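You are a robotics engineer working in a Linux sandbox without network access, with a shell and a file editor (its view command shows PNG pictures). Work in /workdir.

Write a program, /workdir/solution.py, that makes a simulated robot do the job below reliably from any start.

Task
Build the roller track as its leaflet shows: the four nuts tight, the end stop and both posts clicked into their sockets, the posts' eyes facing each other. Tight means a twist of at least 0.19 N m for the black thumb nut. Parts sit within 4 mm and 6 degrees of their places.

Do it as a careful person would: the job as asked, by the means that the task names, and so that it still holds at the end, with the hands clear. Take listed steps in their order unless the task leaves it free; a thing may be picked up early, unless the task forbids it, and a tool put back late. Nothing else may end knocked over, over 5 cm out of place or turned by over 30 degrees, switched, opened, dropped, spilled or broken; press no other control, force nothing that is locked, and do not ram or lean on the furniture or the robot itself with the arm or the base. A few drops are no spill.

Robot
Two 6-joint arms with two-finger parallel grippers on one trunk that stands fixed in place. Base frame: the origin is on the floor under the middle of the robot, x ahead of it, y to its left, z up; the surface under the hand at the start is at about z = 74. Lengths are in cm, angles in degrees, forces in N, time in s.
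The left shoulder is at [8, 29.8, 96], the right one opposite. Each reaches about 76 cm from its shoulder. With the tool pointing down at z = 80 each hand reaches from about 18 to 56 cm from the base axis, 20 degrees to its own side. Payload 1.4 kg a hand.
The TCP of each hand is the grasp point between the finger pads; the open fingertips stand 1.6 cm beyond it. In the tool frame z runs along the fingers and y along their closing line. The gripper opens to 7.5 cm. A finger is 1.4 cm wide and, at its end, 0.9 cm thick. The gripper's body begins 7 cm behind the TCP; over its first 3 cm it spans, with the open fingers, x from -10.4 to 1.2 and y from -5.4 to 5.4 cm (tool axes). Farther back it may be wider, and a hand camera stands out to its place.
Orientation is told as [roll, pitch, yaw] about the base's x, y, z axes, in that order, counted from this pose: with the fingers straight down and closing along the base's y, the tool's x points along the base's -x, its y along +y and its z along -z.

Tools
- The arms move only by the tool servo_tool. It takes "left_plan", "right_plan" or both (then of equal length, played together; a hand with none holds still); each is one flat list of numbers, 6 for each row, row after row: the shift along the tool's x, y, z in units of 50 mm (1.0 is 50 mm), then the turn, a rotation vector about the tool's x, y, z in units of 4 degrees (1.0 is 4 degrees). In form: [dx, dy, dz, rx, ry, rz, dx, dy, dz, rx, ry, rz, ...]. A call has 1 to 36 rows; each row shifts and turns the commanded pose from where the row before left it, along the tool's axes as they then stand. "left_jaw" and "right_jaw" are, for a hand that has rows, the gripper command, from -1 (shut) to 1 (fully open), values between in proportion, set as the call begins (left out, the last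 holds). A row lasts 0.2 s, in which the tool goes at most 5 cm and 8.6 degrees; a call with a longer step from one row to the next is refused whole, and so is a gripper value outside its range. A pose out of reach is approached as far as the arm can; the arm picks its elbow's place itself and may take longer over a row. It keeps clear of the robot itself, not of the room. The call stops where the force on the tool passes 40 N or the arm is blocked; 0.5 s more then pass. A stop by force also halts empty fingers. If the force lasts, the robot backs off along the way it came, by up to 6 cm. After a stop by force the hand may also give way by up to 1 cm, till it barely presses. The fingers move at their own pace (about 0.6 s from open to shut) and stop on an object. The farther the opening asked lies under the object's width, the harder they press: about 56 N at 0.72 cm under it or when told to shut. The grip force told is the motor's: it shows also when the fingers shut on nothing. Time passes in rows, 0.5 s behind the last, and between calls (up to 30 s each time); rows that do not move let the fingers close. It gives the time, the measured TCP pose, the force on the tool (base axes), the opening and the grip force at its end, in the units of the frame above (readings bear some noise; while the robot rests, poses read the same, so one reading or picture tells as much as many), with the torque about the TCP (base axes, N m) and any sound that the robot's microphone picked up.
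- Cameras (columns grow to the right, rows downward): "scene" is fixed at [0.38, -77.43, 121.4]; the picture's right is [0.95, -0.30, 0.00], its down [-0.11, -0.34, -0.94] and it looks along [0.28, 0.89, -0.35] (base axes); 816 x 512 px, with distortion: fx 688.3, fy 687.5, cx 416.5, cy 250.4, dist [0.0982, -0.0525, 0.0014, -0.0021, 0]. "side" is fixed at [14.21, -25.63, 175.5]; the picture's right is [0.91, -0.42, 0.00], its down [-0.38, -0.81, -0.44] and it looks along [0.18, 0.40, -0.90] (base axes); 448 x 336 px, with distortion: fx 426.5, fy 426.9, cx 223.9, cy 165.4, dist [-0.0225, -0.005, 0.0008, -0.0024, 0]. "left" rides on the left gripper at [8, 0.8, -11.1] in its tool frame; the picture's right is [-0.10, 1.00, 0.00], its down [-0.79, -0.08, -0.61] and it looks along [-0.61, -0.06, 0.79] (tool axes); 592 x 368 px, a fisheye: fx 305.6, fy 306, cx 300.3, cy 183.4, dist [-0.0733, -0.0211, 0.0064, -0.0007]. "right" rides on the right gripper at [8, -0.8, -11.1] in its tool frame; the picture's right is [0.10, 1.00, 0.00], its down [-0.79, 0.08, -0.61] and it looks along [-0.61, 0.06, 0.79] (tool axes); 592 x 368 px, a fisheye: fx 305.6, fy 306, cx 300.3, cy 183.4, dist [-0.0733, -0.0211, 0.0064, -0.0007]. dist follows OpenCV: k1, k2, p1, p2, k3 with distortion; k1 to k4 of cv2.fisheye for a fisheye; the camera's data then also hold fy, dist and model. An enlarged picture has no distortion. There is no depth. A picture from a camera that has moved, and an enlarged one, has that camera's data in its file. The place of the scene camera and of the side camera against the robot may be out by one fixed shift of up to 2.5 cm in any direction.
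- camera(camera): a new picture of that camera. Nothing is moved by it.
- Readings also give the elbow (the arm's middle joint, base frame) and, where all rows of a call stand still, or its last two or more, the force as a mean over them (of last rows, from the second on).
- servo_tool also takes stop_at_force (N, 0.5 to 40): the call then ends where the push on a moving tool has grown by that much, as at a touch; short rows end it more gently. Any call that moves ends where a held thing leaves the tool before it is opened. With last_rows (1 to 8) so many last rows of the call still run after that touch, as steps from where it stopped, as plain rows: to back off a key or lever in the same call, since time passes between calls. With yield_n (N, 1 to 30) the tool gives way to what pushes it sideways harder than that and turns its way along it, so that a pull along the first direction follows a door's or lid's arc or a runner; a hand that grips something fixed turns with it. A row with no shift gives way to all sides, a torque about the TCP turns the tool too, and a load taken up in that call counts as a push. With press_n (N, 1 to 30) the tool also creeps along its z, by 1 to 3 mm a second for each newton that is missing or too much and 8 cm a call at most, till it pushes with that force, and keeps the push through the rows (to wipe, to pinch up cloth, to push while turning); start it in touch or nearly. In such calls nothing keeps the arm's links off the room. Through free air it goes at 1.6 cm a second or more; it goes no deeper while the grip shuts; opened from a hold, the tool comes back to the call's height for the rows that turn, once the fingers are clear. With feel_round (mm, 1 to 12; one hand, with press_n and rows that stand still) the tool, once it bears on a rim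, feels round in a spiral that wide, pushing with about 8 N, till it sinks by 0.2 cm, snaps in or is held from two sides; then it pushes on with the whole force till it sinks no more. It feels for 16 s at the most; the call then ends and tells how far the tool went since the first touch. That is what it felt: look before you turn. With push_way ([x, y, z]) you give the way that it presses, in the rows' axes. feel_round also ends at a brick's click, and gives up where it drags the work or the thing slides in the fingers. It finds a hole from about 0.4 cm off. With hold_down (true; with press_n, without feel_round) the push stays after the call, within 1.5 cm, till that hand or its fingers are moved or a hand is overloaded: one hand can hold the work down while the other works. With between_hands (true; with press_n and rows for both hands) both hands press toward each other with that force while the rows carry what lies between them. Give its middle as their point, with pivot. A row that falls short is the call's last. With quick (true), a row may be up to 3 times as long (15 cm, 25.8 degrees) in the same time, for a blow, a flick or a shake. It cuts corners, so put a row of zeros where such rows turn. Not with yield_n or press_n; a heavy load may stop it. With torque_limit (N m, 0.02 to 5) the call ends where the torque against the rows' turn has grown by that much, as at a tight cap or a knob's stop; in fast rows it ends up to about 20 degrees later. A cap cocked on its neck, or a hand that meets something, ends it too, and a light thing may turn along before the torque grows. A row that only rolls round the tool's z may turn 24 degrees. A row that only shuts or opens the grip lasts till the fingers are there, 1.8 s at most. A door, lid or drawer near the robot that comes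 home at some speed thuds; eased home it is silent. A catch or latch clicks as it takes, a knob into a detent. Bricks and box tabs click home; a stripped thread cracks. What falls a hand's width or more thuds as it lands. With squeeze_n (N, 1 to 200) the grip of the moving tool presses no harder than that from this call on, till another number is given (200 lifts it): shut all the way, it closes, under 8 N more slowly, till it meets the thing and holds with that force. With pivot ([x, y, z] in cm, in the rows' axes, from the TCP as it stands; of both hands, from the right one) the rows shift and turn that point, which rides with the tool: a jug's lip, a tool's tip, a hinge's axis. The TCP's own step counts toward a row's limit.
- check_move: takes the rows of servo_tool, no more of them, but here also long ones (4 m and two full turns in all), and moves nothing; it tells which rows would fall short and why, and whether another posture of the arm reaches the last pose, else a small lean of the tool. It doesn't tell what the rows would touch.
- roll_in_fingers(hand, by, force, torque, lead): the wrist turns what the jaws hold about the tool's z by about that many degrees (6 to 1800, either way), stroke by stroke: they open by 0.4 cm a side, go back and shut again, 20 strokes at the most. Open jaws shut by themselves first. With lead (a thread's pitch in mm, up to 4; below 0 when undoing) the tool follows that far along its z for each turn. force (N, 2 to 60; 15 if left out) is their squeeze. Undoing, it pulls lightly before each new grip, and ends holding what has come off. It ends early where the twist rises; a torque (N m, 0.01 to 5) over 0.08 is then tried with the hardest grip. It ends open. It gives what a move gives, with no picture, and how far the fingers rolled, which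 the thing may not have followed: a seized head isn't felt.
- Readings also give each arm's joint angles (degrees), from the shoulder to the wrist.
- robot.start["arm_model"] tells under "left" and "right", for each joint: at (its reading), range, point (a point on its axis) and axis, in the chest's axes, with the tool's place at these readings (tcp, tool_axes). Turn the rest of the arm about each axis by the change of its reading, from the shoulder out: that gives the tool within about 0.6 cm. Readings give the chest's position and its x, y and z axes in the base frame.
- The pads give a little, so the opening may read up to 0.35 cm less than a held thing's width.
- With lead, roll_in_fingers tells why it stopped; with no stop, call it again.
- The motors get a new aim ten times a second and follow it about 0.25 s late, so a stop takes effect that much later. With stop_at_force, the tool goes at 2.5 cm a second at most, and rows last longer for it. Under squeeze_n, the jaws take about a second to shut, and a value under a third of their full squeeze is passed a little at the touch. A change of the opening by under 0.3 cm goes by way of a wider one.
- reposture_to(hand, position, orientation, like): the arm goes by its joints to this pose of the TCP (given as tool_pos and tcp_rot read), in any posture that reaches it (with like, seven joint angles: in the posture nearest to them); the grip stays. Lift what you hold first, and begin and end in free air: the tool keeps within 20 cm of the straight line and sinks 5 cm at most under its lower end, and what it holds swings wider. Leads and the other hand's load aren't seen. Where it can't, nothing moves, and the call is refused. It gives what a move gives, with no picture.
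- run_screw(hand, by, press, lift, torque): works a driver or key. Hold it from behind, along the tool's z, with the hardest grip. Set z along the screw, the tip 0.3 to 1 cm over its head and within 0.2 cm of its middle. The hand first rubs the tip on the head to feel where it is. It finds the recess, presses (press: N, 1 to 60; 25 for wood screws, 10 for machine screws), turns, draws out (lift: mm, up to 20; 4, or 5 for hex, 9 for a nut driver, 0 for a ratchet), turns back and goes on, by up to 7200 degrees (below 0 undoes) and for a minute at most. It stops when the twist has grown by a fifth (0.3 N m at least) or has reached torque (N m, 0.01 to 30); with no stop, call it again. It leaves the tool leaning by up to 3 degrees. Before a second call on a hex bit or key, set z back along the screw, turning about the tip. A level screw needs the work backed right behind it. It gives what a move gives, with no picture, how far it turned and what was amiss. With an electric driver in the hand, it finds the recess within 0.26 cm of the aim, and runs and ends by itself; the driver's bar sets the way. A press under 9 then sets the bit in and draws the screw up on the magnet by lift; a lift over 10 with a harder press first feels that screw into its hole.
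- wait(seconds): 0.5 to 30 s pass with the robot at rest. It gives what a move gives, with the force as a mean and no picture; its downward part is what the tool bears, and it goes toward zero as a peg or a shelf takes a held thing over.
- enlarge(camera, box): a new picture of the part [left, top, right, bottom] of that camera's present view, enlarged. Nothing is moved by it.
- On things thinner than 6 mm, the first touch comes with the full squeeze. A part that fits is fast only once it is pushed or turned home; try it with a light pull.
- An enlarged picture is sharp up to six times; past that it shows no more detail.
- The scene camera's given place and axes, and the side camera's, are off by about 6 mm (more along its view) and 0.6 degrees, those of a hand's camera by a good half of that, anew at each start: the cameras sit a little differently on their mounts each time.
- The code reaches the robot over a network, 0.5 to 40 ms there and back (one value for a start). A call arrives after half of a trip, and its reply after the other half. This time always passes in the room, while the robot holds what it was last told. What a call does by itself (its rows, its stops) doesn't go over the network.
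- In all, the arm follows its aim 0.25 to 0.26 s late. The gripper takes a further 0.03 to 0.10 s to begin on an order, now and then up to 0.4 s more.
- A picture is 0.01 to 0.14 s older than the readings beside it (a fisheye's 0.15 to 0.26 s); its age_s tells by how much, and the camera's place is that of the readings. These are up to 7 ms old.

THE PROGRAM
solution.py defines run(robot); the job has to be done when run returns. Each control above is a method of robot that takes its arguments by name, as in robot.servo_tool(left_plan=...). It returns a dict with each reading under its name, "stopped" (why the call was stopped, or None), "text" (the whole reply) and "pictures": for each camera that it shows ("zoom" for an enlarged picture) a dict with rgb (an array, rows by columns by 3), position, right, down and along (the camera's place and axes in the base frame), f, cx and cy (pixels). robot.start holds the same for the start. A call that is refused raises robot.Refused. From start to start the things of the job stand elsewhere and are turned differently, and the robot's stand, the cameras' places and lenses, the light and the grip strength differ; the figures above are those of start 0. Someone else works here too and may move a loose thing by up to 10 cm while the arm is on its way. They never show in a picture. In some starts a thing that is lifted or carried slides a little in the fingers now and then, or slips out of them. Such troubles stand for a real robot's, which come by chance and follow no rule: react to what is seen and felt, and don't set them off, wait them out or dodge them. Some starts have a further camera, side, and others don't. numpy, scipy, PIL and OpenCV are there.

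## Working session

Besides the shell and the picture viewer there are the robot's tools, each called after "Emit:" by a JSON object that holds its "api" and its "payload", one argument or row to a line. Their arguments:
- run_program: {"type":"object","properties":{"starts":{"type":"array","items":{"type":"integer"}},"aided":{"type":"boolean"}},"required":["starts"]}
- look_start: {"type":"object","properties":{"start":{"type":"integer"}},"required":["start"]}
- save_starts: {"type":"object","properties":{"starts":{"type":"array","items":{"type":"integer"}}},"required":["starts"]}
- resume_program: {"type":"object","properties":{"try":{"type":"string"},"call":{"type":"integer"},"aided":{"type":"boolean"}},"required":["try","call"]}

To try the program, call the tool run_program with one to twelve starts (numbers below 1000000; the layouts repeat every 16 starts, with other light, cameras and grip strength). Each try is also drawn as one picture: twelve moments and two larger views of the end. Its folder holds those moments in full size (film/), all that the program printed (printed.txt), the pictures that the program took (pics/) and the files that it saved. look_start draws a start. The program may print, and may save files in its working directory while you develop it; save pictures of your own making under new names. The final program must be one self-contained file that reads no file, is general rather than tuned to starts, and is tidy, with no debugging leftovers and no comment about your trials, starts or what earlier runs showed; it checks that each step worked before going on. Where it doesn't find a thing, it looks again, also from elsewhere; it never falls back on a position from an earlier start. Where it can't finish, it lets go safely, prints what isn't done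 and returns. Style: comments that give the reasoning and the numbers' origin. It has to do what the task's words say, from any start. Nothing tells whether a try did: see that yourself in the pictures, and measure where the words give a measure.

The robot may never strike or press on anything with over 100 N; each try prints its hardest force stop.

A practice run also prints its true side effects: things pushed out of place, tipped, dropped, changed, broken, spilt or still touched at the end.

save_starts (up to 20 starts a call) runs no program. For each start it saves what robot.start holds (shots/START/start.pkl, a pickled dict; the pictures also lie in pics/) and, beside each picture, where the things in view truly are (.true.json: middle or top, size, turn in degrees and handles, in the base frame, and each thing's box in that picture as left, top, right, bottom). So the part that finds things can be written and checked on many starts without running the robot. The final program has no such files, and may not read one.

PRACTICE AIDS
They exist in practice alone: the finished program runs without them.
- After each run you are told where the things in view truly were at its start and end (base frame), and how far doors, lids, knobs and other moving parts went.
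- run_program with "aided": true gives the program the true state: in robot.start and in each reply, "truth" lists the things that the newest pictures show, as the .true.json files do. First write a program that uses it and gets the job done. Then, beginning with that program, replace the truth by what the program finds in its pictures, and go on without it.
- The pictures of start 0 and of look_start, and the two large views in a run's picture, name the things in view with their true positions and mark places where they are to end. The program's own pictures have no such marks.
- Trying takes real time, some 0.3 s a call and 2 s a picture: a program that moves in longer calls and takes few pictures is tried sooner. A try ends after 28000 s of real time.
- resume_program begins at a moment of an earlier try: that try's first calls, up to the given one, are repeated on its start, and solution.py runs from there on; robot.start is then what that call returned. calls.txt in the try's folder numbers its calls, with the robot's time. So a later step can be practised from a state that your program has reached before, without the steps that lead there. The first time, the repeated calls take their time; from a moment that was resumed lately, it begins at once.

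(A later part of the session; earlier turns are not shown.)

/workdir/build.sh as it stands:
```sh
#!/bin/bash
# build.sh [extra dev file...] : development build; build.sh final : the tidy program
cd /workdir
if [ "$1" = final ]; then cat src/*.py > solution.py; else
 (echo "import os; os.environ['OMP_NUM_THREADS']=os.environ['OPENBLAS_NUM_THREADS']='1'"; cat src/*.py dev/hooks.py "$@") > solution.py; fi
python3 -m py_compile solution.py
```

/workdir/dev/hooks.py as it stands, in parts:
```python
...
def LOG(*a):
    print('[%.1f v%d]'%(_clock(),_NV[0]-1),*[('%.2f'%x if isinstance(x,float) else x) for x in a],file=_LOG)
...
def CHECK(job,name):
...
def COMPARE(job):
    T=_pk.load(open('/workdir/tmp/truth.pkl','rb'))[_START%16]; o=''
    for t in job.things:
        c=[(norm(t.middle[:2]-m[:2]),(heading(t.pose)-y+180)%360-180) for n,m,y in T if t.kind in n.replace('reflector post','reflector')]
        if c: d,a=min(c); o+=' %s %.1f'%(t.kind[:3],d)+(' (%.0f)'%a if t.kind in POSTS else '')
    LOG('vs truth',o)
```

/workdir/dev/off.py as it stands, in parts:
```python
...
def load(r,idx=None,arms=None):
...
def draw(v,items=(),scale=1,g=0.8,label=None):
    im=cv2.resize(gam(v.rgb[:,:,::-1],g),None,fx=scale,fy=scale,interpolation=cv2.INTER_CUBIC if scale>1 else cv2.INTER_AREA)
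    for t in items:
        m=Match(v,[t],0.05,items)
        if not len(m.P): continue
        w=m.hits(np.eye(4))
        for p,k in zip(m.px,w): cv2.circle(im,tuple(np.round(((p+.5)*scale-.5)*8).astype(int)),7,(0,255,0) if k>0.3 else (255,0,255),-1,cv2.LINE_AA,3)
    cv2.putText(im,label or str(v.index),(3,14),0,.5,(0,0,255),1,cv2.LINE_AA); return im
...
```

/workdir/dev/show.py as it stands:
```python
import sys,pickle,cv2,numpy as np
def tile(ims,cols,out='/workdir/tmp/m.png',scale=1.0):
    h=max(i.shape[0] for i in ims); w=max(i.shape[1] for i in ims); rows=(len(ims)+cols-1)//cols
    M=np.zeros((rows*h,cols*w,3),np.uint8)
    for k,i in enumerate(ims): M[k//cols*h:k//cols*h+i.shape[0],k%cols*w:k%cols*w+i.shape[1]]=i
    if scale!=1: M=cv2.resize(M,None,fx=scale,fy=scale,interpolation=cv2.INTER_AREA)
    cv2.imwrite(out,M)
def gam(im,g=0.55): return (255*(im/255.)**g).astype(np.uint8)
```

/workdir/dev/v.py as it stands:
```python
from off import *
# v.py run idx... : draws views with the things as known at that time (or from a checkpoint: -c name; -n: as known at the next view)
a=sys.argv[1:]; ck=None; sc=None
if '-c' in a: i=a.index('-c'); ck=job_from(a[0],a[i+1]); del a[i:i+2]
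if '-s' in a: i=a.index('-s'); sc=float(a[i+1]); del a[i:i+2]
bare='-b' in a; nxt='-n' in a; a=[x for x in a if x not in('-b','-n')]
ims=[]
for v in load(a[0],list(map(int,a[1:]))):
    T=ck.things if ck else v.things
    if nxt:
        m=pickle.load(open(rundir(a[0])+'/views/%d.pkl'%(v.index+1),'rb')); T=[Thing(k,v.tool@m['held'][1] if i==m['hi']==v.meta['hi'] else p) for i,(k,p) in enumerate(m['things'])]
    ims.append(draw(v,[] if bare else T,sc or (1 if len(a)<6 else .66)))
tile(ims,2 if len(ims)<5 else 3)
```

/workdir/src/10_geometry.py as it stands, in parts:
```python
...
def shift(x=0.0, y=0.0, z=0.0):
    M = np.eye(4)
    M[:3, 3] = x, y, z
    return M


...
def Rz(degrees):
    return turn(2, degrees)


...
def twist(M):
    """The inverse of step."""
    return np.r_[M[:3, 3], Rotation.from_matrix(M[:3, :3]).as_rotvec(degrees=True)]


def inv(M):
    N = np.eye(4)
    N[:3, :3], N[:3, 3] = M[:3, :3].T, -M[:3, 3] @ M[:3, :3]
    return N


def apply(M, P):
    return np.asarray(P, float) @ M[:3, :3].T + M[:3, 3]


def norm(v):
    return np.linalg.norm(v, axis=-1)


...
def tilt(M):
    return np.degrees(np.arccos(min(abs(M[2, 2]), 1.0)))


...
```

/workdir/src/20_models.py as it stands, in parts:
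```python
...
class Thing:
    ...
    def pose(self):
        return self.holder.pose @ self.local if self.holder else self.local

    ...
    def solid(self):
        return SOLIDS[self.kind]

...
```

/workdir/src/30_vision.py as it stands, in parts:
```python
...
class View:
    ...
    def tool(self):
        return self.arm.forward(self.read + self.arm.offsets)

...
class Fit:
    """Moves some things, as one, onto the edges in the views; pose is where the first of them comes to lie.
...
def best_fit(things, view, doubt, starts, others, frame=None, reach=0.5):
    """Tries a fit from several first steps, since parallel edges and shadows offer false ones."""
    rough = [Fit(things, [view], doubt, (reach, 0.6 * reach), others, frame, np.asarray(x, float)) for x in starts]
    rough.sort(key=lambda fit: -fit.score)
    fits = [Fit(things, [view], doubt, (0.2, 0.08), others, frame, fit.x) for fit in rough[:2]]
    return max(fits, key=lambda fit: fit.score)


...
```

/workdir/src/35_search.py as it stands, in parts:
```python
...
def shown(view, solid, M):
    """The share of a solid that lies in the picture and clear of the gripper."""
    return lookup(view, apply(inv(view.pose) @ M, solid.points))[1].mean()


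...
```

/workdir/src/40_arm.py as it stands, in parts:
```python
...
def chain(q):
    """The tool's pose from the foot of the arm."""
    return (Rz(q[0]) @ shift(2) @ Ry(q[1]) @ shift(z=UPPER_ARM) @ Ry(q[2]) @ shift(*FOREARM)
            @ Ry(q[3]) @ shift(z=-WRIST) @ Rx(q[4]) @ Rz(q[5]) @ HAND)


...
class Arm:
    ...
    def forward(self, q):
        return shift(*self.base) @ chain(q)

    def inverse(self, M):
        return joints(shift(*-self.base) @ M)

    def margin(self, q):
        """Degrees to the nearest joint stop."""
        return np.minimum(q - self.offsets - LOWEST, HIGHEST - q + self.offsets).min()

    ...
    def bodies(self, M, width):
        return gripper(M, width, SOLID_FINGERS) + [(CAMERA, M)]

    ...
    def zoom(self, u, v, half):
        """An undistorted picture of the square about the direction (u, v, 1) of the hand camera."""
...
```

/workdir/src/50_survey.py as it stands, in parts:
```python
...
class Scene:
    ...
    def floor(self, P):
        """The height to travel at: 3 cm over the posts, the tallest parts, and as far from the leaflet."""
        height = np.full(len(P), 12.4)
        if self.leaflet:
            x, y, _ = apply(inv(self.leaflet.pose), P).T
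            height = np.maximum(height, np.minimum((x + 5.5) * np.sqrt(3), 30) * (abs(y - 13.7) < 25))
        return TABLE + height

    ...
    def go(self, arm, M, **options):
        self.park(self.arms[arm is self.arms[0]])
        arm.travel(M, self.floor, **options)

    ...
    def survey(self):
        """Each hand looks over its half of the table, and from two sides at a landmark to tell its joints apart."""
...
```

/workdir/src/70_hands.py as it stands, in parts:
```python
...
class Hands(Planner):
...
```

```bash
cd /workdir; ls runs | tail -2; cat > dev/lg.sh <<'E'
#!/bin/bash
grep -E '^\[|Error|Trouble|line ' /workdir/runs/$1*/log.txt | grep -v calib | sed -E 's/ +/ /g; s/\[ /[/g; s/ \]/]/g; s/([ [-])0\./\1./g' | cut -c1-${2:-170}
E
chmod +x dev/lg.sh; dev/lg.sh 015 | head -230
```

```text
014_start16
015_start16
[.0 v-1] restored /workdir/tmp/ck/16_192.00.pkl 191.70
[192.0 v-1] PLAN roller left 3.66 [. . . -5. -. .] [-. 1. .7 -. -. -90.] 2.57
[199.5 v0] locate tray [-.29 -.12 -.03 -.15 .49 .04] .68 843
[199.5 v0] locate roller [.01 -.01 . -.01 . -.04] .57 195
[202.6 v1] locate tray [-.06 -.04 -.03 .04 -.08 .01] .68 800
[202.6 v1] locate roller [. -.01 . -. -. -.09] .53 193
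[204.5 v1] down [-.02 . -.02 .13 .13 -.17] [. -.7 1.1]
[204.5 v1] down [-.02 . -.02 .13 .13 -.17] [. -.7 1.1]
[206.4 v1] shut 1.82 56.00 [-.03 -.01 -.01 .19 .09 -.1]
[208.0 v2] grip [.02 .01 . . .09 -.03] .50 or [.01 . .1 -.01 -1.13 -.04] .51 236
[212.8 v3] locate bed [-.13 .01 .05 .17 .24 -.36] .84 737
[212.8 v3] grip [.04 .01 .05 -. .13 -.07] .50 or [. .01 .13 -.01 .27 -.04] .52 189
[215.7 v3] off [. .02 2.57 .01 .02 2.57] [-1.8 .3 .5]
[215.7 v4] locate bed [-.05 .04 -.02 .01 .02 .1] .86 665
[215.7 v4] grip [.04 -. .02 . -.04 -.17] .45 or [.02 -.01 .02 .01 1.83 -.01] .53 195
[215.7 v4] off [.06 -.02 2.46 .08 -.01 2.71] [-1.8 .3 .5]
[217.8 v4] off [-.01 .02 2.46 .02 .02 2.35] [1.8 -.8 -1.]
[219.1 v4] peck [-.06 -.09 1.41 -.01 -.09 1.55] [-.8 -.3 1.4]
[219.1 v5] locate bed [.01 -.06 -.02 -.09 -. .04] .87 643
[219.1 v5] grip [.01 -.02 -. .01 -.05 .03] .52 or [.01 -.03 -. .01 -.11 .01] .52 185
[219.1 v5] seen [-.04 -.05 1.45 -.01 -.05 1.57] [-.8 -.3 1.4]
[221.4 v5] down [-.04 -.09 -.03 -.01 -.09 -.03] [-1.2 -1.3 8.2]
[221.4 v6] locate bed [-.01 .04 -.08 .13 .03 -.1] .86 670
[221.4 v6] grip [.03 -.01 .01 . -.06 .01] .49 or [.04 -.01 . . -.36 -.03] .51 98
[221.4 v6] seen [-.06 -.15 .03 -.02 -.15 .05] [-1.2 -1.3 8.2]
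[225.4 v7] locate bed [.03 -.03 .1 -.04 -.09 .13] .77 906
[225.4 v7] placed [.03 .15 .06 -.58 -.02 .14] .71
[225.4 v7] CHECK roller0 cpu 10
[225.4 v7] PLAN roller left 5.19 [. . . -5. -. .] [. . .7 -. -. -90.] 2.67
[232.9 v8] locate tray [.12 -.03 .08 .11 .08 .07] .75 1127
[232.9 v8] locate roller [.01 -. . -. . -.02] .57 198
[235.7 v9] locate tray [-.07 .11 -.02 .02 -.08 -.18] .73 1048
[235.7 v9] locate roller [. -. . -. . .03] .53 196
[237.6 v9] down [.07 .09 .04 .12 -. -.06] [-.5 -.1 .7]
[238.9 v9] down [.06 .09 .02 .11 .01 -.06] [-.5 .9 .9]
[240.9 v9] shut 1.84 56.30 [.04 .06 .04 .11 .01 -.06]
[242.4 v10] grip [.01 .01 .01 . .08 .02] .48 or [-. .01 .09 -.02 -1.26 -.06] .53 237
[247.3 v11] locate bed [.06 .01 .01 -.02 -.03 -.1] .76 966
[247.3 v11] grip [.04 .02 . -.01 -.23 .07] .51 or [.03 .02 .03 -.02 -1.19 .01] .56 200
[250.4 v11] off [-.09 -.04 2.5 -.09 -.04 2.52] [-.5 .5 .9]
[251.8 v11] off [.01 .02 2.57 -.02 .02 2.44] [1.1 .1 -1.8]
[251.8 v12] locate bed [-.04 .05 .04 .13 .09 .15] .73 863
[251.8 v12] grip [.02 .03 . -.01 .02 .01] .51 or [.04 .02 .04 -.02 -1.24 .02] .54 200
[251.8 v12] off [.05 -. 2.49 . . 2.42] [1.1 .1 -1.8]
[253.7 v12] peck [.03 .07 1.41 -.01 .07 1.63] [-1.3 -.2 .5]
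[253.7 v13] locate bed [. -.1 .01 -.07 -.05 .04] .76 831
[253.7 v13] grip [.03 .02 . -.01 .01 -.01] .50 or [.03 .02 .06 -.02 -1.3 .01] .54 196
[253.7 v13] seen [.04 .16 1.41 -. .16 1.62] [-1.3 -.2 .5]
[256.1 v13] down [.01 -.07 -.13 -. -.07 -.08] [1.6 -.8 8.4]
[256.1 v14] locate bed [-.02 .09 -.08 .16 -.14 .05] .74 872
[256.1 v14] grip [.01 .01 -. -. -.07 .07] .49 or [. .01 . -. -.86 .04] .52 106
[256.1 v14] seen [.06 -.13 -.03 .03 -.13 .03] [1.6 -.8 8.4]
[259.8 v15] locate bed [.12 -.07 .12 -.1 .03 -.14] .71 1365
[259.8 v15] placed [-.04 .13 .03 -.66 -.04 -.03] .73
[259.8 v15] CHECK roller1 cpu 19
[259.8 v15] PLAN roller left 5.22 [. . . -5. -. .] [. . .7 -. -. -90.] 2.93
[267.6 v16] locate tray [.33 -.21 .06 -.12 .06 .16] .72 1072
[267.6 v16] locate roller [. -. . -.01 . -.17] .53 195
[270.1 v17] locate tray [-.11 .15 -.05 .05 -.14 -.25] .69 1032
[270.1 v17] locate roller [-. -.01 . -. . .02] .50 197
[274.6 v17] down [.07 .08 -.01 .01 -.13 -.05] [-1.3 1.8 .]
[274.6 v17] down [.07 .08 -.01 .01 -.13 -.05] [-1.3 1.8 .]
[276.6 v17] shut 1.82 55.50 [.06 .07 -. .01 -.13 -.05]
[278.1 v18] grip [. -.01 -. . .03 -.15] .48 or [-.01 -.01 .07 -.02 -1.33 -.16] .52 236
[282.9 v19] locate bed [.09 .04 -.18 .15 -.32 -.27] .75 958
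[282.9 v19] grip [.04 .02 .01 -.01 -.11 -.07] .52 or [.04 .01 .05 -.02 -1.09 -.12] .57 194
[285.9 v19] off [-.18 -.01 2.71 -.18 -.01 2.73] [-.2 -.4 -.3]
[287.3 v19] off [.06 -.1 2.4 -.02 -.1 2.28] [1.6 -.2 -.2]
[288.6 v19] off [.06 -.02 2.44 -.02 -.02 2.3] [.8 .4 -1.1]
[288.6 v20] locate bed [-.07 .07 .04 .11 -.02 .11] .76 801
[288.6 v20] grip [.02 . -. -. -.02 -.07] .50 or [.04 . .02 -.01 -1.03 -.11] .54 199
[288.6 v20] off [.15 -.06 2.4 .05 -.06 2.29] [.8 .4 -1.1]
[290.5 v20] off [.05 -.03 2.57 -.01 -.02 2.41] [2.1 .2 -1.5]
[291.9 v20] peck [.05 .13 1.44 -.02 .13 1.57] [-.7 -.2 .3]
[291.9 v21] locate bed [. -.02 .01 .19 -.06 .04] .74 772
[291.9 v21] grip [.01 . -. -. -.06 -.09] .50 or [.02 . .03 -.01 -1.15 -.09] .54 193
[291.9 v21] seen [.05 .18 1.42 -.02 .18 1.57] [-.7 -.2 .3]
[294.2 v21] down [.02 -.1 -.08 .02 -.1 -.02] [.2 1. 9.3]
[294.2 v22] locate bed [-. .05 -.1 -.17 -.01 -.12] .77 822
[294.2 v22] grip [-.01 -.02 -.01 . -.03 -.02] .53 or [-. -.01 -.03 .01 -.13 -.05] .53 108
[294.2 v22] seen [.04 -.15 .04 .05 -.15 .07] [.2 1. 9.3]
[298.1 v23] locate bed [-.03 -.07 .15 .08 .1 .12] .65 1353
[298.1 v23] placed [-.04 .14 .06 -.36 -.05 .05] .74
[298.1 v23] CHECK roller2 cpu 27
[298.1 v23] PLAN roller left 5.22 [. . . -5. -. .] [. . .7 -. -. -90.] 2.41
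[305.4 v24] locate tray [.32 -.22 .02 -.03 .33 -.12] .73 960
[305.4 v24] locate roller [. .01 . -.01 -. -.16] .49 191
[307.6 v25] locate tray [-.15 .13 .01 .08 -.05 -.22] .71 992
[307.6 v25] locate roller [. -. . -. . -.01] .45 196
[314.8 v25] down [-.04 -.12 -. .25 -.3 .1] [-.2 -.6 1.2]
[317.5 v25] down [. .01 .02 .13 -.18 .03] [.2 -.7 -.8]
[319.4 v25] shut 1.84 55.90 [-.06 -.06 -.09 .2 -.23 .03]
[321.0 v26] grip [-.06 -.05 -.03 -. -.04 -.16] .44 or [-.06 -.04 -.11 -. -1.54 -.38] .50 235
[325.8 v27] locate bed [.16 -.01 -.15 -.07 -.25 .1] .68 1225
[325.8 v27] grip [-.06 -.03 -.04 -.01 . -.17] .49 or [-.05 -.02 -.15 -. -1.24 -.29] .55 195
[328.8 v27] off [-.01 .06 2.73 -.03 .06 2.73] [-.2 .5 .4]
[330.1 v27] off [.02 .03 2.45 -.01 .03 2.35] [1.1 -.8 -1.2]
[330.1 v28] locate bed [.01 .05 .04 .15 -.15 .08] .69 1066
[330.1 v28] grip [-.03 -.02 -.02 -.01 -.06 -.17] .49 or [-. -.01 -.13 -.01 -1.2 -.29] .55 199
[330.1 v28] off [.03 -.04 2.37 -.02 -.04 2.29] [1.1 -.8 -1.2]
[332.1 v28] peck [-.03 -.16 1.38 -.07 -.16 1.55] [-1.8 1.2 .2]
[332.1 v29] locate bed [-.04 .01 -.04 .07 .11 -.02] .72 972
[332.1 v29] grip [-.06 -.03 -.04 -.01 .08 -.16] .47 or [-.06 -.02 -.14 -.01 -1.31 -.25] .53 184
[332.1 v29] seen [. -.13 1.44 -.03 -.13 1.64] [-1.8 1.2 .2]
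[334.3 v29] down [-.03 -.16 -.09 -.01 -.16 -.1] [1.4 .4 6.]
[334.3 v30] locate bed [-.06 .06 -.02 .31 .18 .] .72 1068
[334.3 v30] grip [.03 -. . -.01 -.02 -.05] .38 or [-.09 .01 -.17 . -.12 -.13] .54 103
[334.3 v30] seen [-.02 -.17 .05 . -.17 .07] [1.4 .4 6.]
[338.1 v31] locate bed [-.03 -.13 .22 -.36 .3 -.04] .67 1474
[338.1 v31] placed [-.03 .14 .01 -.31 -.02 .26] .75
[338.1 v31] CHECK roller3 cpu 34
[338.1 v31] PLAN roller left 4.21 [. . . . . .] [-. 1. .7 -. -. -90.] 1.72
[344.5 v32] locate tray [.16 -.15 -.01 -.18 .13 .41] .74 669
[344.5 v32] locate roller [.02 .02 . -.01 -. .08] .52 200
[346.6 v33] locate tray [-.12 .13 -.02 .06 -.04 -.21] .74 602
[346.6 v33] locate roller [.01 -. . -. . -.02] .47 194
[349.6 v33] down [.12 .01 .08 -.11 .23 -.22] [.6 -.2 .7]
[351.0 v33] down [.09 -.03 .03 . .16 -.22] [-.3 -1. .3]
[352.9 v33] shut 1.83 56.10 [-.05 -.01 .01 .11 .08 -.36]
[354.5 v34] grip [.04 .01 .01 -.02 -.03 -.08] .34 or [-.14 .01 .05 -.02 1.66 .03] .47 233
[359.3 v35] locate bed [.11 -.03 -.1 -.1 -. .05] .68 951
[359.3 v35] grip [.01 -. .01 -.01 .03 -.04] .52 or [.01 -. -.01 -.01 .18 -.04] .52 193
[362.6 v35] off [-.05 -.1 2.77 -.04 -.1 2.8] [.5 1. -.4]
[363.9 v35] off [. . 2.49 .01 . 2.35] [2. -.1 -.6]
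[363.9 v36] locate bed [-.01 .09 .05 .19 . .15] .71 865
[363.9 v36] grip [-.01 -.02 -.01 -.01 .02 -.07] .49 or [.01 -.02 -.04 -.01 .22 -.07] .50 193
[363.9 v36] off [.04 -.07 2.45 .02 -.07 2.33] [2. -.1 -.6]
[365.9 v36] peck [.1 .17 1.43 .08 .17 1.56] [-1. -.5 .1]
[365.9 v37] locate bed [-.04 -.07 -.06 -.08 -.05 -.1] .73 864
[365.9 v37] grip [.02 .01 .01 -.02 .01 .1] .50 or [.03 .01 -.01 -.02 .13 .09] .50 188
[365.9 v37] seen [.12 .22 1.47 .1 .22 1.59] [-1. -.5 .1]
[368.2 v37] down [.01 .03 -.17 .01 .03 -.11] [-.8 .7 6.6]
[368.2 v38] locate bed [.02 .07 -.08 -.17 .01 .15] .72 874
[368.2 v38] grip [. -.02 -.01 -. -.04 .04] .44 or [.08 -.01 -.14 . .57 .01] .46 95
[368.2 v38] seen [.02 -.05 -.05 .01 -.05 -.03] [-.8 .7 6.6]
[372.1 v39] locate bed [.01 -.08 .17 .02 -.12 -.28] .66 1140
[372.1 v39] placed [-.02 .09 -.01 -.36 .01 -.] .72
[372.1 v39] CHECK roller4 cpu 40
[372.1 v39] PLAN rail left 2.94 [. . . . . .] [-2.11 . 1.86 52.63 -. 172.13] 1.54
[379.2 v40] locate rail [-. -.48 -.54 . .07 -.18] .17 296
[379.2 v40] Traceback (most recent call last):
 File "solution.py", line 1448, in run
 File "solution.py", line 1309, in pick
 File "solution.py", line 1305, in look
 raise Trouble("the %s does not show where it was" % thing.kind)
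<run_path>.Trouble: the rail does not show where it was
```

```bash
cd /workdir/dev; python3 v.py 015 39 40 
```

```text
(no output)
```

View /workdir/tmp/m.png

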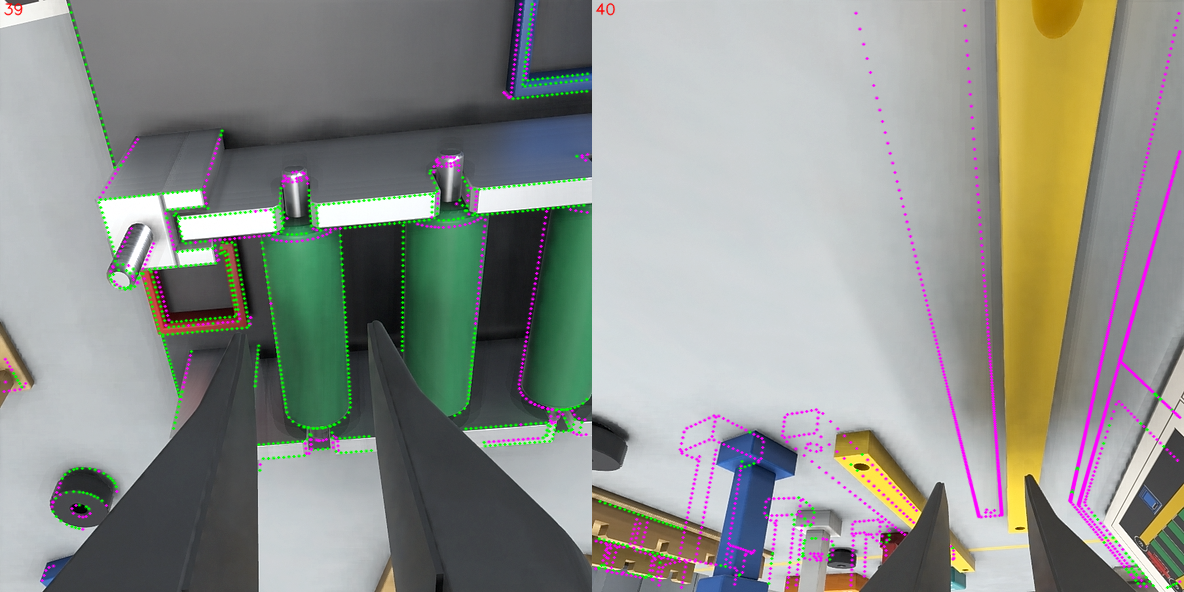

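View /workdir/runs/015_start16/film.png

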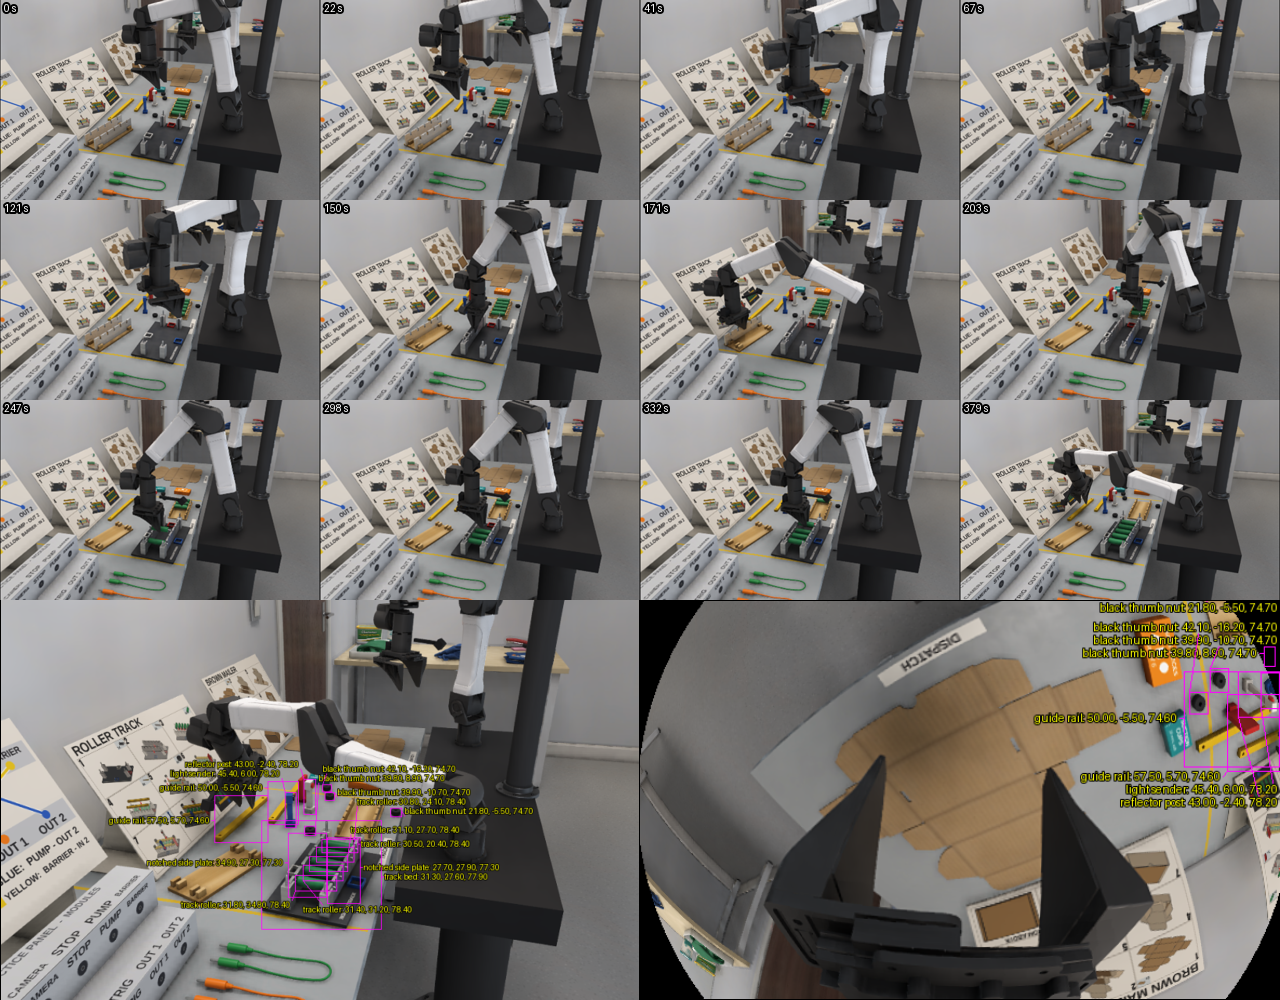

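```bash
cd /workdir/dev; cat > d24.py <<'E'
from off import *
v=load('015',[40])[0]; T=v.things; print(v.read,v.arm.offsets,v.tool[:3,3],v.pose[:3,3],v.f)
G=[t for t in T if t.kind in('rail','sender','reflector','stop','nut','rack')]
r=min([t for t in T if t.kind=='rail'],key=lambda t:-t.pose[0,3]); G.remove(r); G=[r]+G
st=[(a,b,c,0,0,0) for a in(-1,0,1) for b in (-2,-1,0,1,2) for c in(-1,0,1)]
f=best_fit(G,v,(2,2,2,3,3,3),st,T,None,.8); print(f.x,f.score,r.pose)
true=inv(f.move)@v.tool; print('tool err',true[:3,3]-v.tool[:3,3],twist(true@inv(v.tool))[3:],v.arm.inverse(true)-v.read)
for t in G: t.local=f.move@t.pose
tile([draw(v,G)],1)
E
python3 d24.py; ls ../runs/015_start16/film | tail -4; tail -3 ../runs/015_start16/calls.txt; cat ../runs/015_start16/printed.txt
```

```text
[-19.45  71.96 -56.53 -28.92 -33.76 -70.73] [ 0.11 -0.18 -0.55  5.82  0.98 -3.73] [57.82  5.8  79.52] [59.73 18.05 84.27] 373.9
[ 0.21 -2.04  1.08 -1.64  0.77 -0.16] 0.5998037093768686 [[ 0.11 -0.99 -0.   57.54]
 [ 0.99  0.11  0.    5.36]
 [-0.   -0.    1.   74.  ]
 [ 0.    0.    0.    1.  ]]
tool err [-1.93 -0.07 -1.03] [0.95 1.54 0.16] [-0.78 -5.61 12.35 -0.51  1.48 -2.55]
08_247s.png
09_298s.png
10_332s.png
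11_379s.png
199 372.1 s enlarge
200 379.2 s servo_tool
201 379.2 s enlarge
```

View /workdir/tmp/m.png

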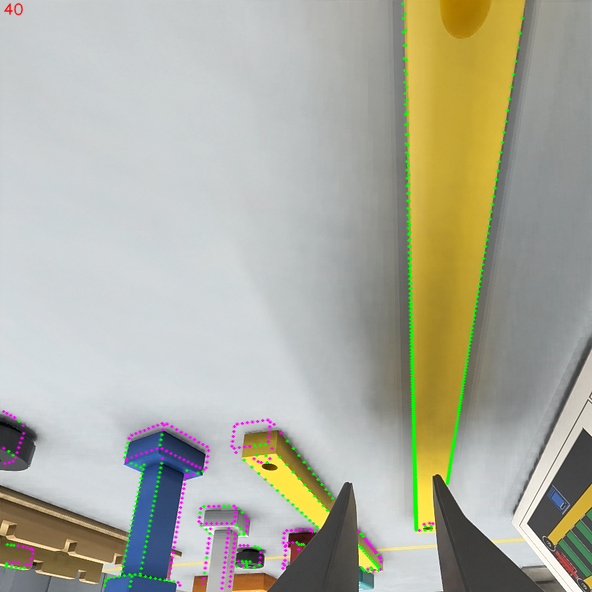

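```bash
cd /workdir/dev; cat > d25.py <<'E'
from off import *
# true tool poses from landmarks with known true places
def truth(s):
    T=TRUTH[s%16]; g=lambda n:[(m,y) for a,m,y in T if n in a]
    m,y=g('bed')[0]; out={'bed':shift(m[0],m[1],74)@Rz(y)}
    r=g('roller'); c=np.mean([m for m,_ in r],0); d=r[-1][0]-r[0][0] if len(r)==5 else None
    if d is not None: out['tray']=shift(c[0],c[1],74)@Rz(r[0][1])
    p=g('plate')
    if len(p)==2: c=np.mean([m for m,_ in p],0); out['rack']=shift(c[0],c[1],74)@Rz(p[0][1])
    return out
rec=[]
for run,s in (('014',16),('015',16),('011_start27',27)):
    tr=truth(s); vs=load(run); last={}
    ref=load(run,[17 if run!='015' else 1])[0].things
    cal={}
    for v in vs[::-1]:
        cal.setdefault(v.arm.side,v.arm) 
        for k in('offsets','base','mount','white'): setattr(v.arm,k,getattr(cal[v.arm.side],k))
    for v in vs:
        if v.arm.side!='left': continue
        T=v.things or ref
        for t in T[:3]:
            if shown(v,t.solid,t.pose)<.25: continue
            G=[t]+[x for x in T if x.holder is t or run[:3]=='011' and t.kind!='bed' and x.kind==dict(tray='roller',rack='plate')[t.kind] and norm(x.middle-t.middle)<9]
            f=Fit(G,[v],(1,1,1,2,2,2),(1,.6,.3,.15,.08),T)
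            if f.score<.6 or f.count<400: continue
            M=tr[t.kind]
            if (inv(M)@f.pose)[0,0]<0: M=M@Rz(180)
            true=M@inv(f.pose)@v.tool; told=shift(*v.arm.told_base)@chain(v.read)
            rec.append((s,v.read,v.arm.first,told,true,v.tool,t.kind))
            print(run,v.index,t.kind,v.read.round(0),'true-told',true[:3,3]-told[:3,3],twist(true@inv(told))[3:],'true-model',true[:3,3]-v.tool[:3,3],twist(true@inv(v.tool))[3:])
pickle.dump(rec,open('../tmp/rec2.pkl','wb'))
v=load('015',[40])[0]; print(v.read,v.arm.told_base+chain(v.read)[:3,3],v.tool[:3,3],v.arm.first)
E
python3 d25.py | sed -E 's/ +/ /g; s/\[ /[/g; s/ \]/]/g; s/([ [-])0\./\1./g' | awk 'NR<22 || NR%4==0 || NR>95' | cut -c1-190
```

```text
Traceback (most recent call last):
  File "/workdir/dev/d25.py", line 13, in <module>
    tr=truth(s); vs=load(run); last={}
  File "/workdir/dev/d25.py", line 6, in truth
    r=g('roller'); c=np.mean([m for m,_ in r],0); d=r[-1][0]-r[0][0] if len(r)==5 else None
                                                    ~~~~~~~~^~~~~~~~
TypeError: unsupported operand type(s) for -: 'tuple' and 'tuple'
```

```bash
cd /workdir/dev; sed -i 's/g=lambda n:\[(m,y) for/g=lambda n:[(np.array(m),y) for/' d25.py; python3 d25.py | sed -E 's/ +/ /g; s/\[ /[/g; s/ \]/]/g; s/([ [-])0\./\1./g' > ../tmp/o.txt; wc -l ../tmp/o.txt; awk 'NR<16 || NR%5==0' ../tmp/o.txt | cut -c1-190; tail -1 ../tmp/o.txt
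```

```text
96 ../tmp/o.txt
014 0 bed [-31. 26. -19. -12. 2. 30.] true-told [.36 1.17 -.12] [3.44 3.83 -3.61] true-model [-.01 .44 -.01] [-.17 -.15 -.02]
014 0 tray [-31. 26. -19. -12. 2. 30.] true-told [.36 1.19 -.08] [3.63 3.81 -3.6] true-model [-. .45 .02] [.02 -.19 -.03]
014 3 rack [-25. 32. -29. -23. 6. 25.] true-told [-.02 1.06 -.6] [4.09 4.28 -3.54] true-model [-.24 .47 .05] [-.08 .18 -.37]
014 4 rack [7. 30. -25. -26. -3. -3.] true-told [-.18 -.07 -.78] [1.03 5.66 -3.43] true-model [. .56 -.11] [-.42 .53 -.28]
014 5 bed [9. 10. 3. -22. -2. -5.] true-told [-.23 -.32 -.36] [.2 5.31 -3.4] true-model [-.06 .41 -.08] [-.43 .16 .08]
014 6 bed [-20. -2. 20. -23. -1. -55.] true-told [.32 .54 -.22] [2.83 4.06 -3.49] true-model [-.11 .41 .01] [.03 -.31 .07]
014 7 bed [11. -2. 20. -23. -1. 63.] true-told [-.42 -.48 -.43] [-.26 5.15 -3.52] true-model [-.06 .54 -.02] [-.41 -.03 .06]
014 7 rack [11. -2. 20. -23. -1. 63.] true-told [-.38 -.24 -.24] [-.34 5.44 -4.08] true-model [-.02 .77 .17] [-.51 .26 -.49]
014 18 rack [7. 43. -14. -34. -1. 66.] true-told [-.44 -.59 -.37] [-.02 5.47 -4.14] true-model [-.16 .21 -.] [-.56 .32 -.55]
014 19 rack [7. 45. -10. -40. -1. 66.] true-told [-.46 -.47 -.41] [-.05 5.49 -3.96] true-model [-.21 .33 -.01] [-.6 .33 -.37]
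014 20 rack [7. 45. -10. -41. -. 66.] true-told [-.55 -.4 -.58] [.06 5.62 -3.92] true-model [-.29 .39 -.19] [-.51 .42 -.34]
014 21 bed [-15. 8. 35. -47. 2. -76.] true-told [.3 .27 -.22] [2.35 4.44 -3.48] true-model [-.21 .42 .11] [-.09 -.3 .1]
014 22 bed [-14. 9. 37. -51. -1. -78.] true-told [.26 .21 -.31] [2.22 4.28 -3.54] true-model [-.23 .41 .06] [-.07 -.35 .04]
014 23 bed [-14. 11. 38. -53. -1. -78.] true-told [.22 .23 -.3] [2.18 4.33 -3.54] true-model [-.28 .43 .07] [-.12 -.3 .04]
014 24 bed [-14. 17. 42. -64. -1. -78.] true-told [.23 .19 -.25] [2.28 4.28 -3.55] true-model [-.31 .41 .16] [. -.36 .03]
014 30 bed [-17. -6. 53. -52. -1. -75.] true-told [.29 .3 -.3] [2.47 4.14 -3.5] true-model [-.24 .42 .08] [-.03 -.37 .08]
014 35 tray [-45. 30. 22. -54. 2. 49.] true-told [.83 1.73 -.03] [4.61 3.22 -3.66] true-model [-.11 .77 .15] [.2 .18 -.03]
015 1 tray [-45. 30. 21. -53. 2. 49.] true-told [.8 1.73 -.07] [4.73 3.17 -3.66] true-model [-.14 .77 .11] [.34 .11 -.05]
015 7 bed [5. 9. 42. -58. 7. -6.] true-told [-.15 -.28 -.12] [.59 5.4 -3.27] true-model [-.23 .28 .06] [-.26 -.26 .23]
015 16 tray [-52. 39. -1. -39. 2. 55.] true-told [.84 1.49 -.22] [5.13 2.66 -3.7] true-model [-.27 .36 -.07] [.47 .11 -.07]
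015 25 tray [-54. 46. -7. -40. 2. 57.] true-told [.99 1.46 -.25] [5.3 2.37 -3.1] true-model [-.19 .31 -.08] [.56 -.03 .51]
015 30 bed [-12. 17. 42. -65. -1. 10.] true-told [. .43 -.01] [2.44 5.41 -3.38] true-model [-.24 .42 .23] [.28 .71 .17]
015 36 bed [-20. 10. 42. -61. -. 19.] true-told [.16 .81 -.22] [2.99 4.82 -3.47] true-model [-.18 .51 .1] [-. .49 .05]
011_start27 1 bed [-31. 26. -19. -12. 3. 31.] true-told [-.36 .06 -.17] [-.35 1.28 -.64] true-model [-.26 -.01 -.01] [.09 -.14 -.09]
011_start27 3 rack [-25. 38. -37. -16. 7. 24.] true-told [-.35 -.01 -.24] [-.46 1.41 -.21] true-model [-.19 .01 .02] [.05 .06 .54]
011_start27 19 bed [-24. 64. -47. -20. -5. -65.] true-told [.1 .26 -.37] [-.27 .95 -.73] true-model [-.02 .46 -.2] [.33 -.39 -.21]
011_start27 22 bed [-33. 35. -1. -37. -4. -63.] true-told [-.07 .1 -.34] [-.08 1.02 -.57] true-model [-.32 .25 -.05] [.31 -.39 -.05]
011_start27 27 rack [-24. 65. -48. -28. 5. -66.] true-told [-.02 .39 -.36] [-.25 1.17 .12] true-model [-.18 .63 -.08] [.33 -.17 .79]
011_start27 33 bed [-39. 26. 18. -44. 2. -57.] true-told [. .23 -.4] [.15 .97 -.43] true-model [-.35 .37 -.03] [.38 -.51 .03]
011_start27 40 bed [-23. 38. 7. -41. 8. 17.] true-told [-.06 .22 -.05] [-.66 .91 -.33] true-model [-.51 .46 .16] [-.03 -.45 .04]
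011_start27 48 bed [-26. 34. 13. -51. 2. 19.] true-told [.11 .23 .12] [-.6 .4 -.51] true-model [-.32 .47 .38] [-.04 -.97 .02]
[-19.45 71.96 -56.53 -28.92 -33.76 -70.73] [57.24 5.78 80.22] [57.82 5.8 79.52] [-13.76 9.93 5.24 -15.71 .33 13.26]
```

```bash
cd /workdir/dev; python3 -c "
import cv2
im=cv2.imread('/workdir/runs/015_start16/film/11_379s.png'); print(im.shape); h,w=im.shape[:2]
cv2.imwrite('/workdir/tmp/m.png',cv2.resize(im[int(h*.15):int(h*.8),int(w*.1):int(w*.75)],None,fx=2.4,fy=2.4,interpolation=cv2.INTER_CUBIC))"; ls ../runs/015_start16/film ../runs/015_start16
```

```text
(400, 640, 3)
../runs/015_start16:
calls.txt
ck_225.40_roller0.pkl
ck_259.80_roller1.pkl
ck_298.10_roller2.pkl
ck_338.10_roller3.pkl
ck_372.10_roller4.pkl
film
film.png
log.txt
pics
printed.txt
solution.py
views

../runs/015_start16/film:
00_0s.png
01_22s.png
02_41s.png
03_67s.png
04_121s.png
05_150s.png
06_171s.png
07_203s.png
08_247s.png
09_298s.png
10_332s.png
11_379s.png
```

View /workdir/tmp/m.png

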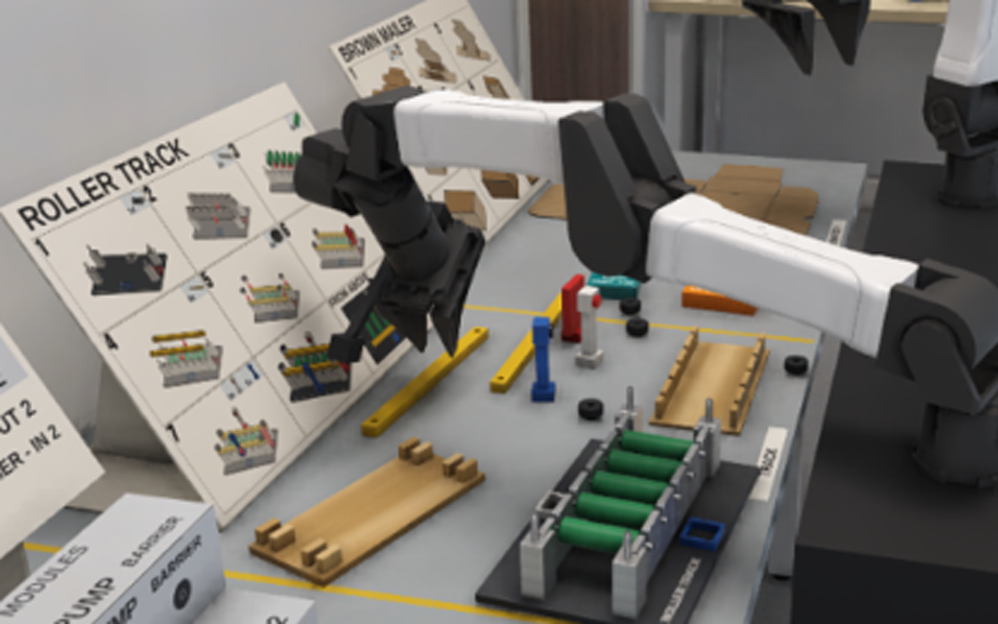

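```bash
cd /workdir; cat > dev/e6.py <<'E'
def run(robot):
    try:
        job=Hands(robot); job.survey(); COMPARE(job); CHECK(job,'survey'); arm=job.arms[0]; rng=np.random.default_rng(_START); qs=[]
        while len(qs)<30:
            q=rng.uniform([-55,-10,-62,-100,-42,-110],[25,80,50,-8,42,110]); M=arm.forward(q)
            if len(qs)%3==0 and q[2]>-42: continue
            if tilt(M)>48 or M[2,3]>94 or M[0,3]<24 or arm.margin(q)<5: continue
            P=np.vstack([apply(W,s.corners) for s,W in arm.bodies(M,7.5)])
            if (job.floor(P)-P[:,2]).max()>0: continue
            ok=False
            for t in job.things[:3]:
                Q=apply(inv(M@arm.mount)@t.pose,t.solid.bounds); uv=Q[:,:2]/Q[:,2:]
                ok|=(Q[:,2]>5).all() and np.mean((abs(uv[:,0])<.85)&(uv[:,1]>-1.3)&(uv[:,1]<-.1))>.7 and norm(Q.mean(0))<36
            if ok: qs.append(q)
        q=arm.q
        while qs:
            q=qs.pop(int(np.argmin([norm((a-q)*[1,1,1,.5,.5,.5]) for a in qs]))); job.go(arm,arm.forward(q),width=7.5); arm.zoom(0,-.52,.85); LOG(q,arm.q-q,arm.force,arm.reply['left_torque'],arm.reply['chest position'])
    except Exception: LOG(_tb.format_exc())
E
./build.sh dev/e6.py
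```

```text
(no output)
```

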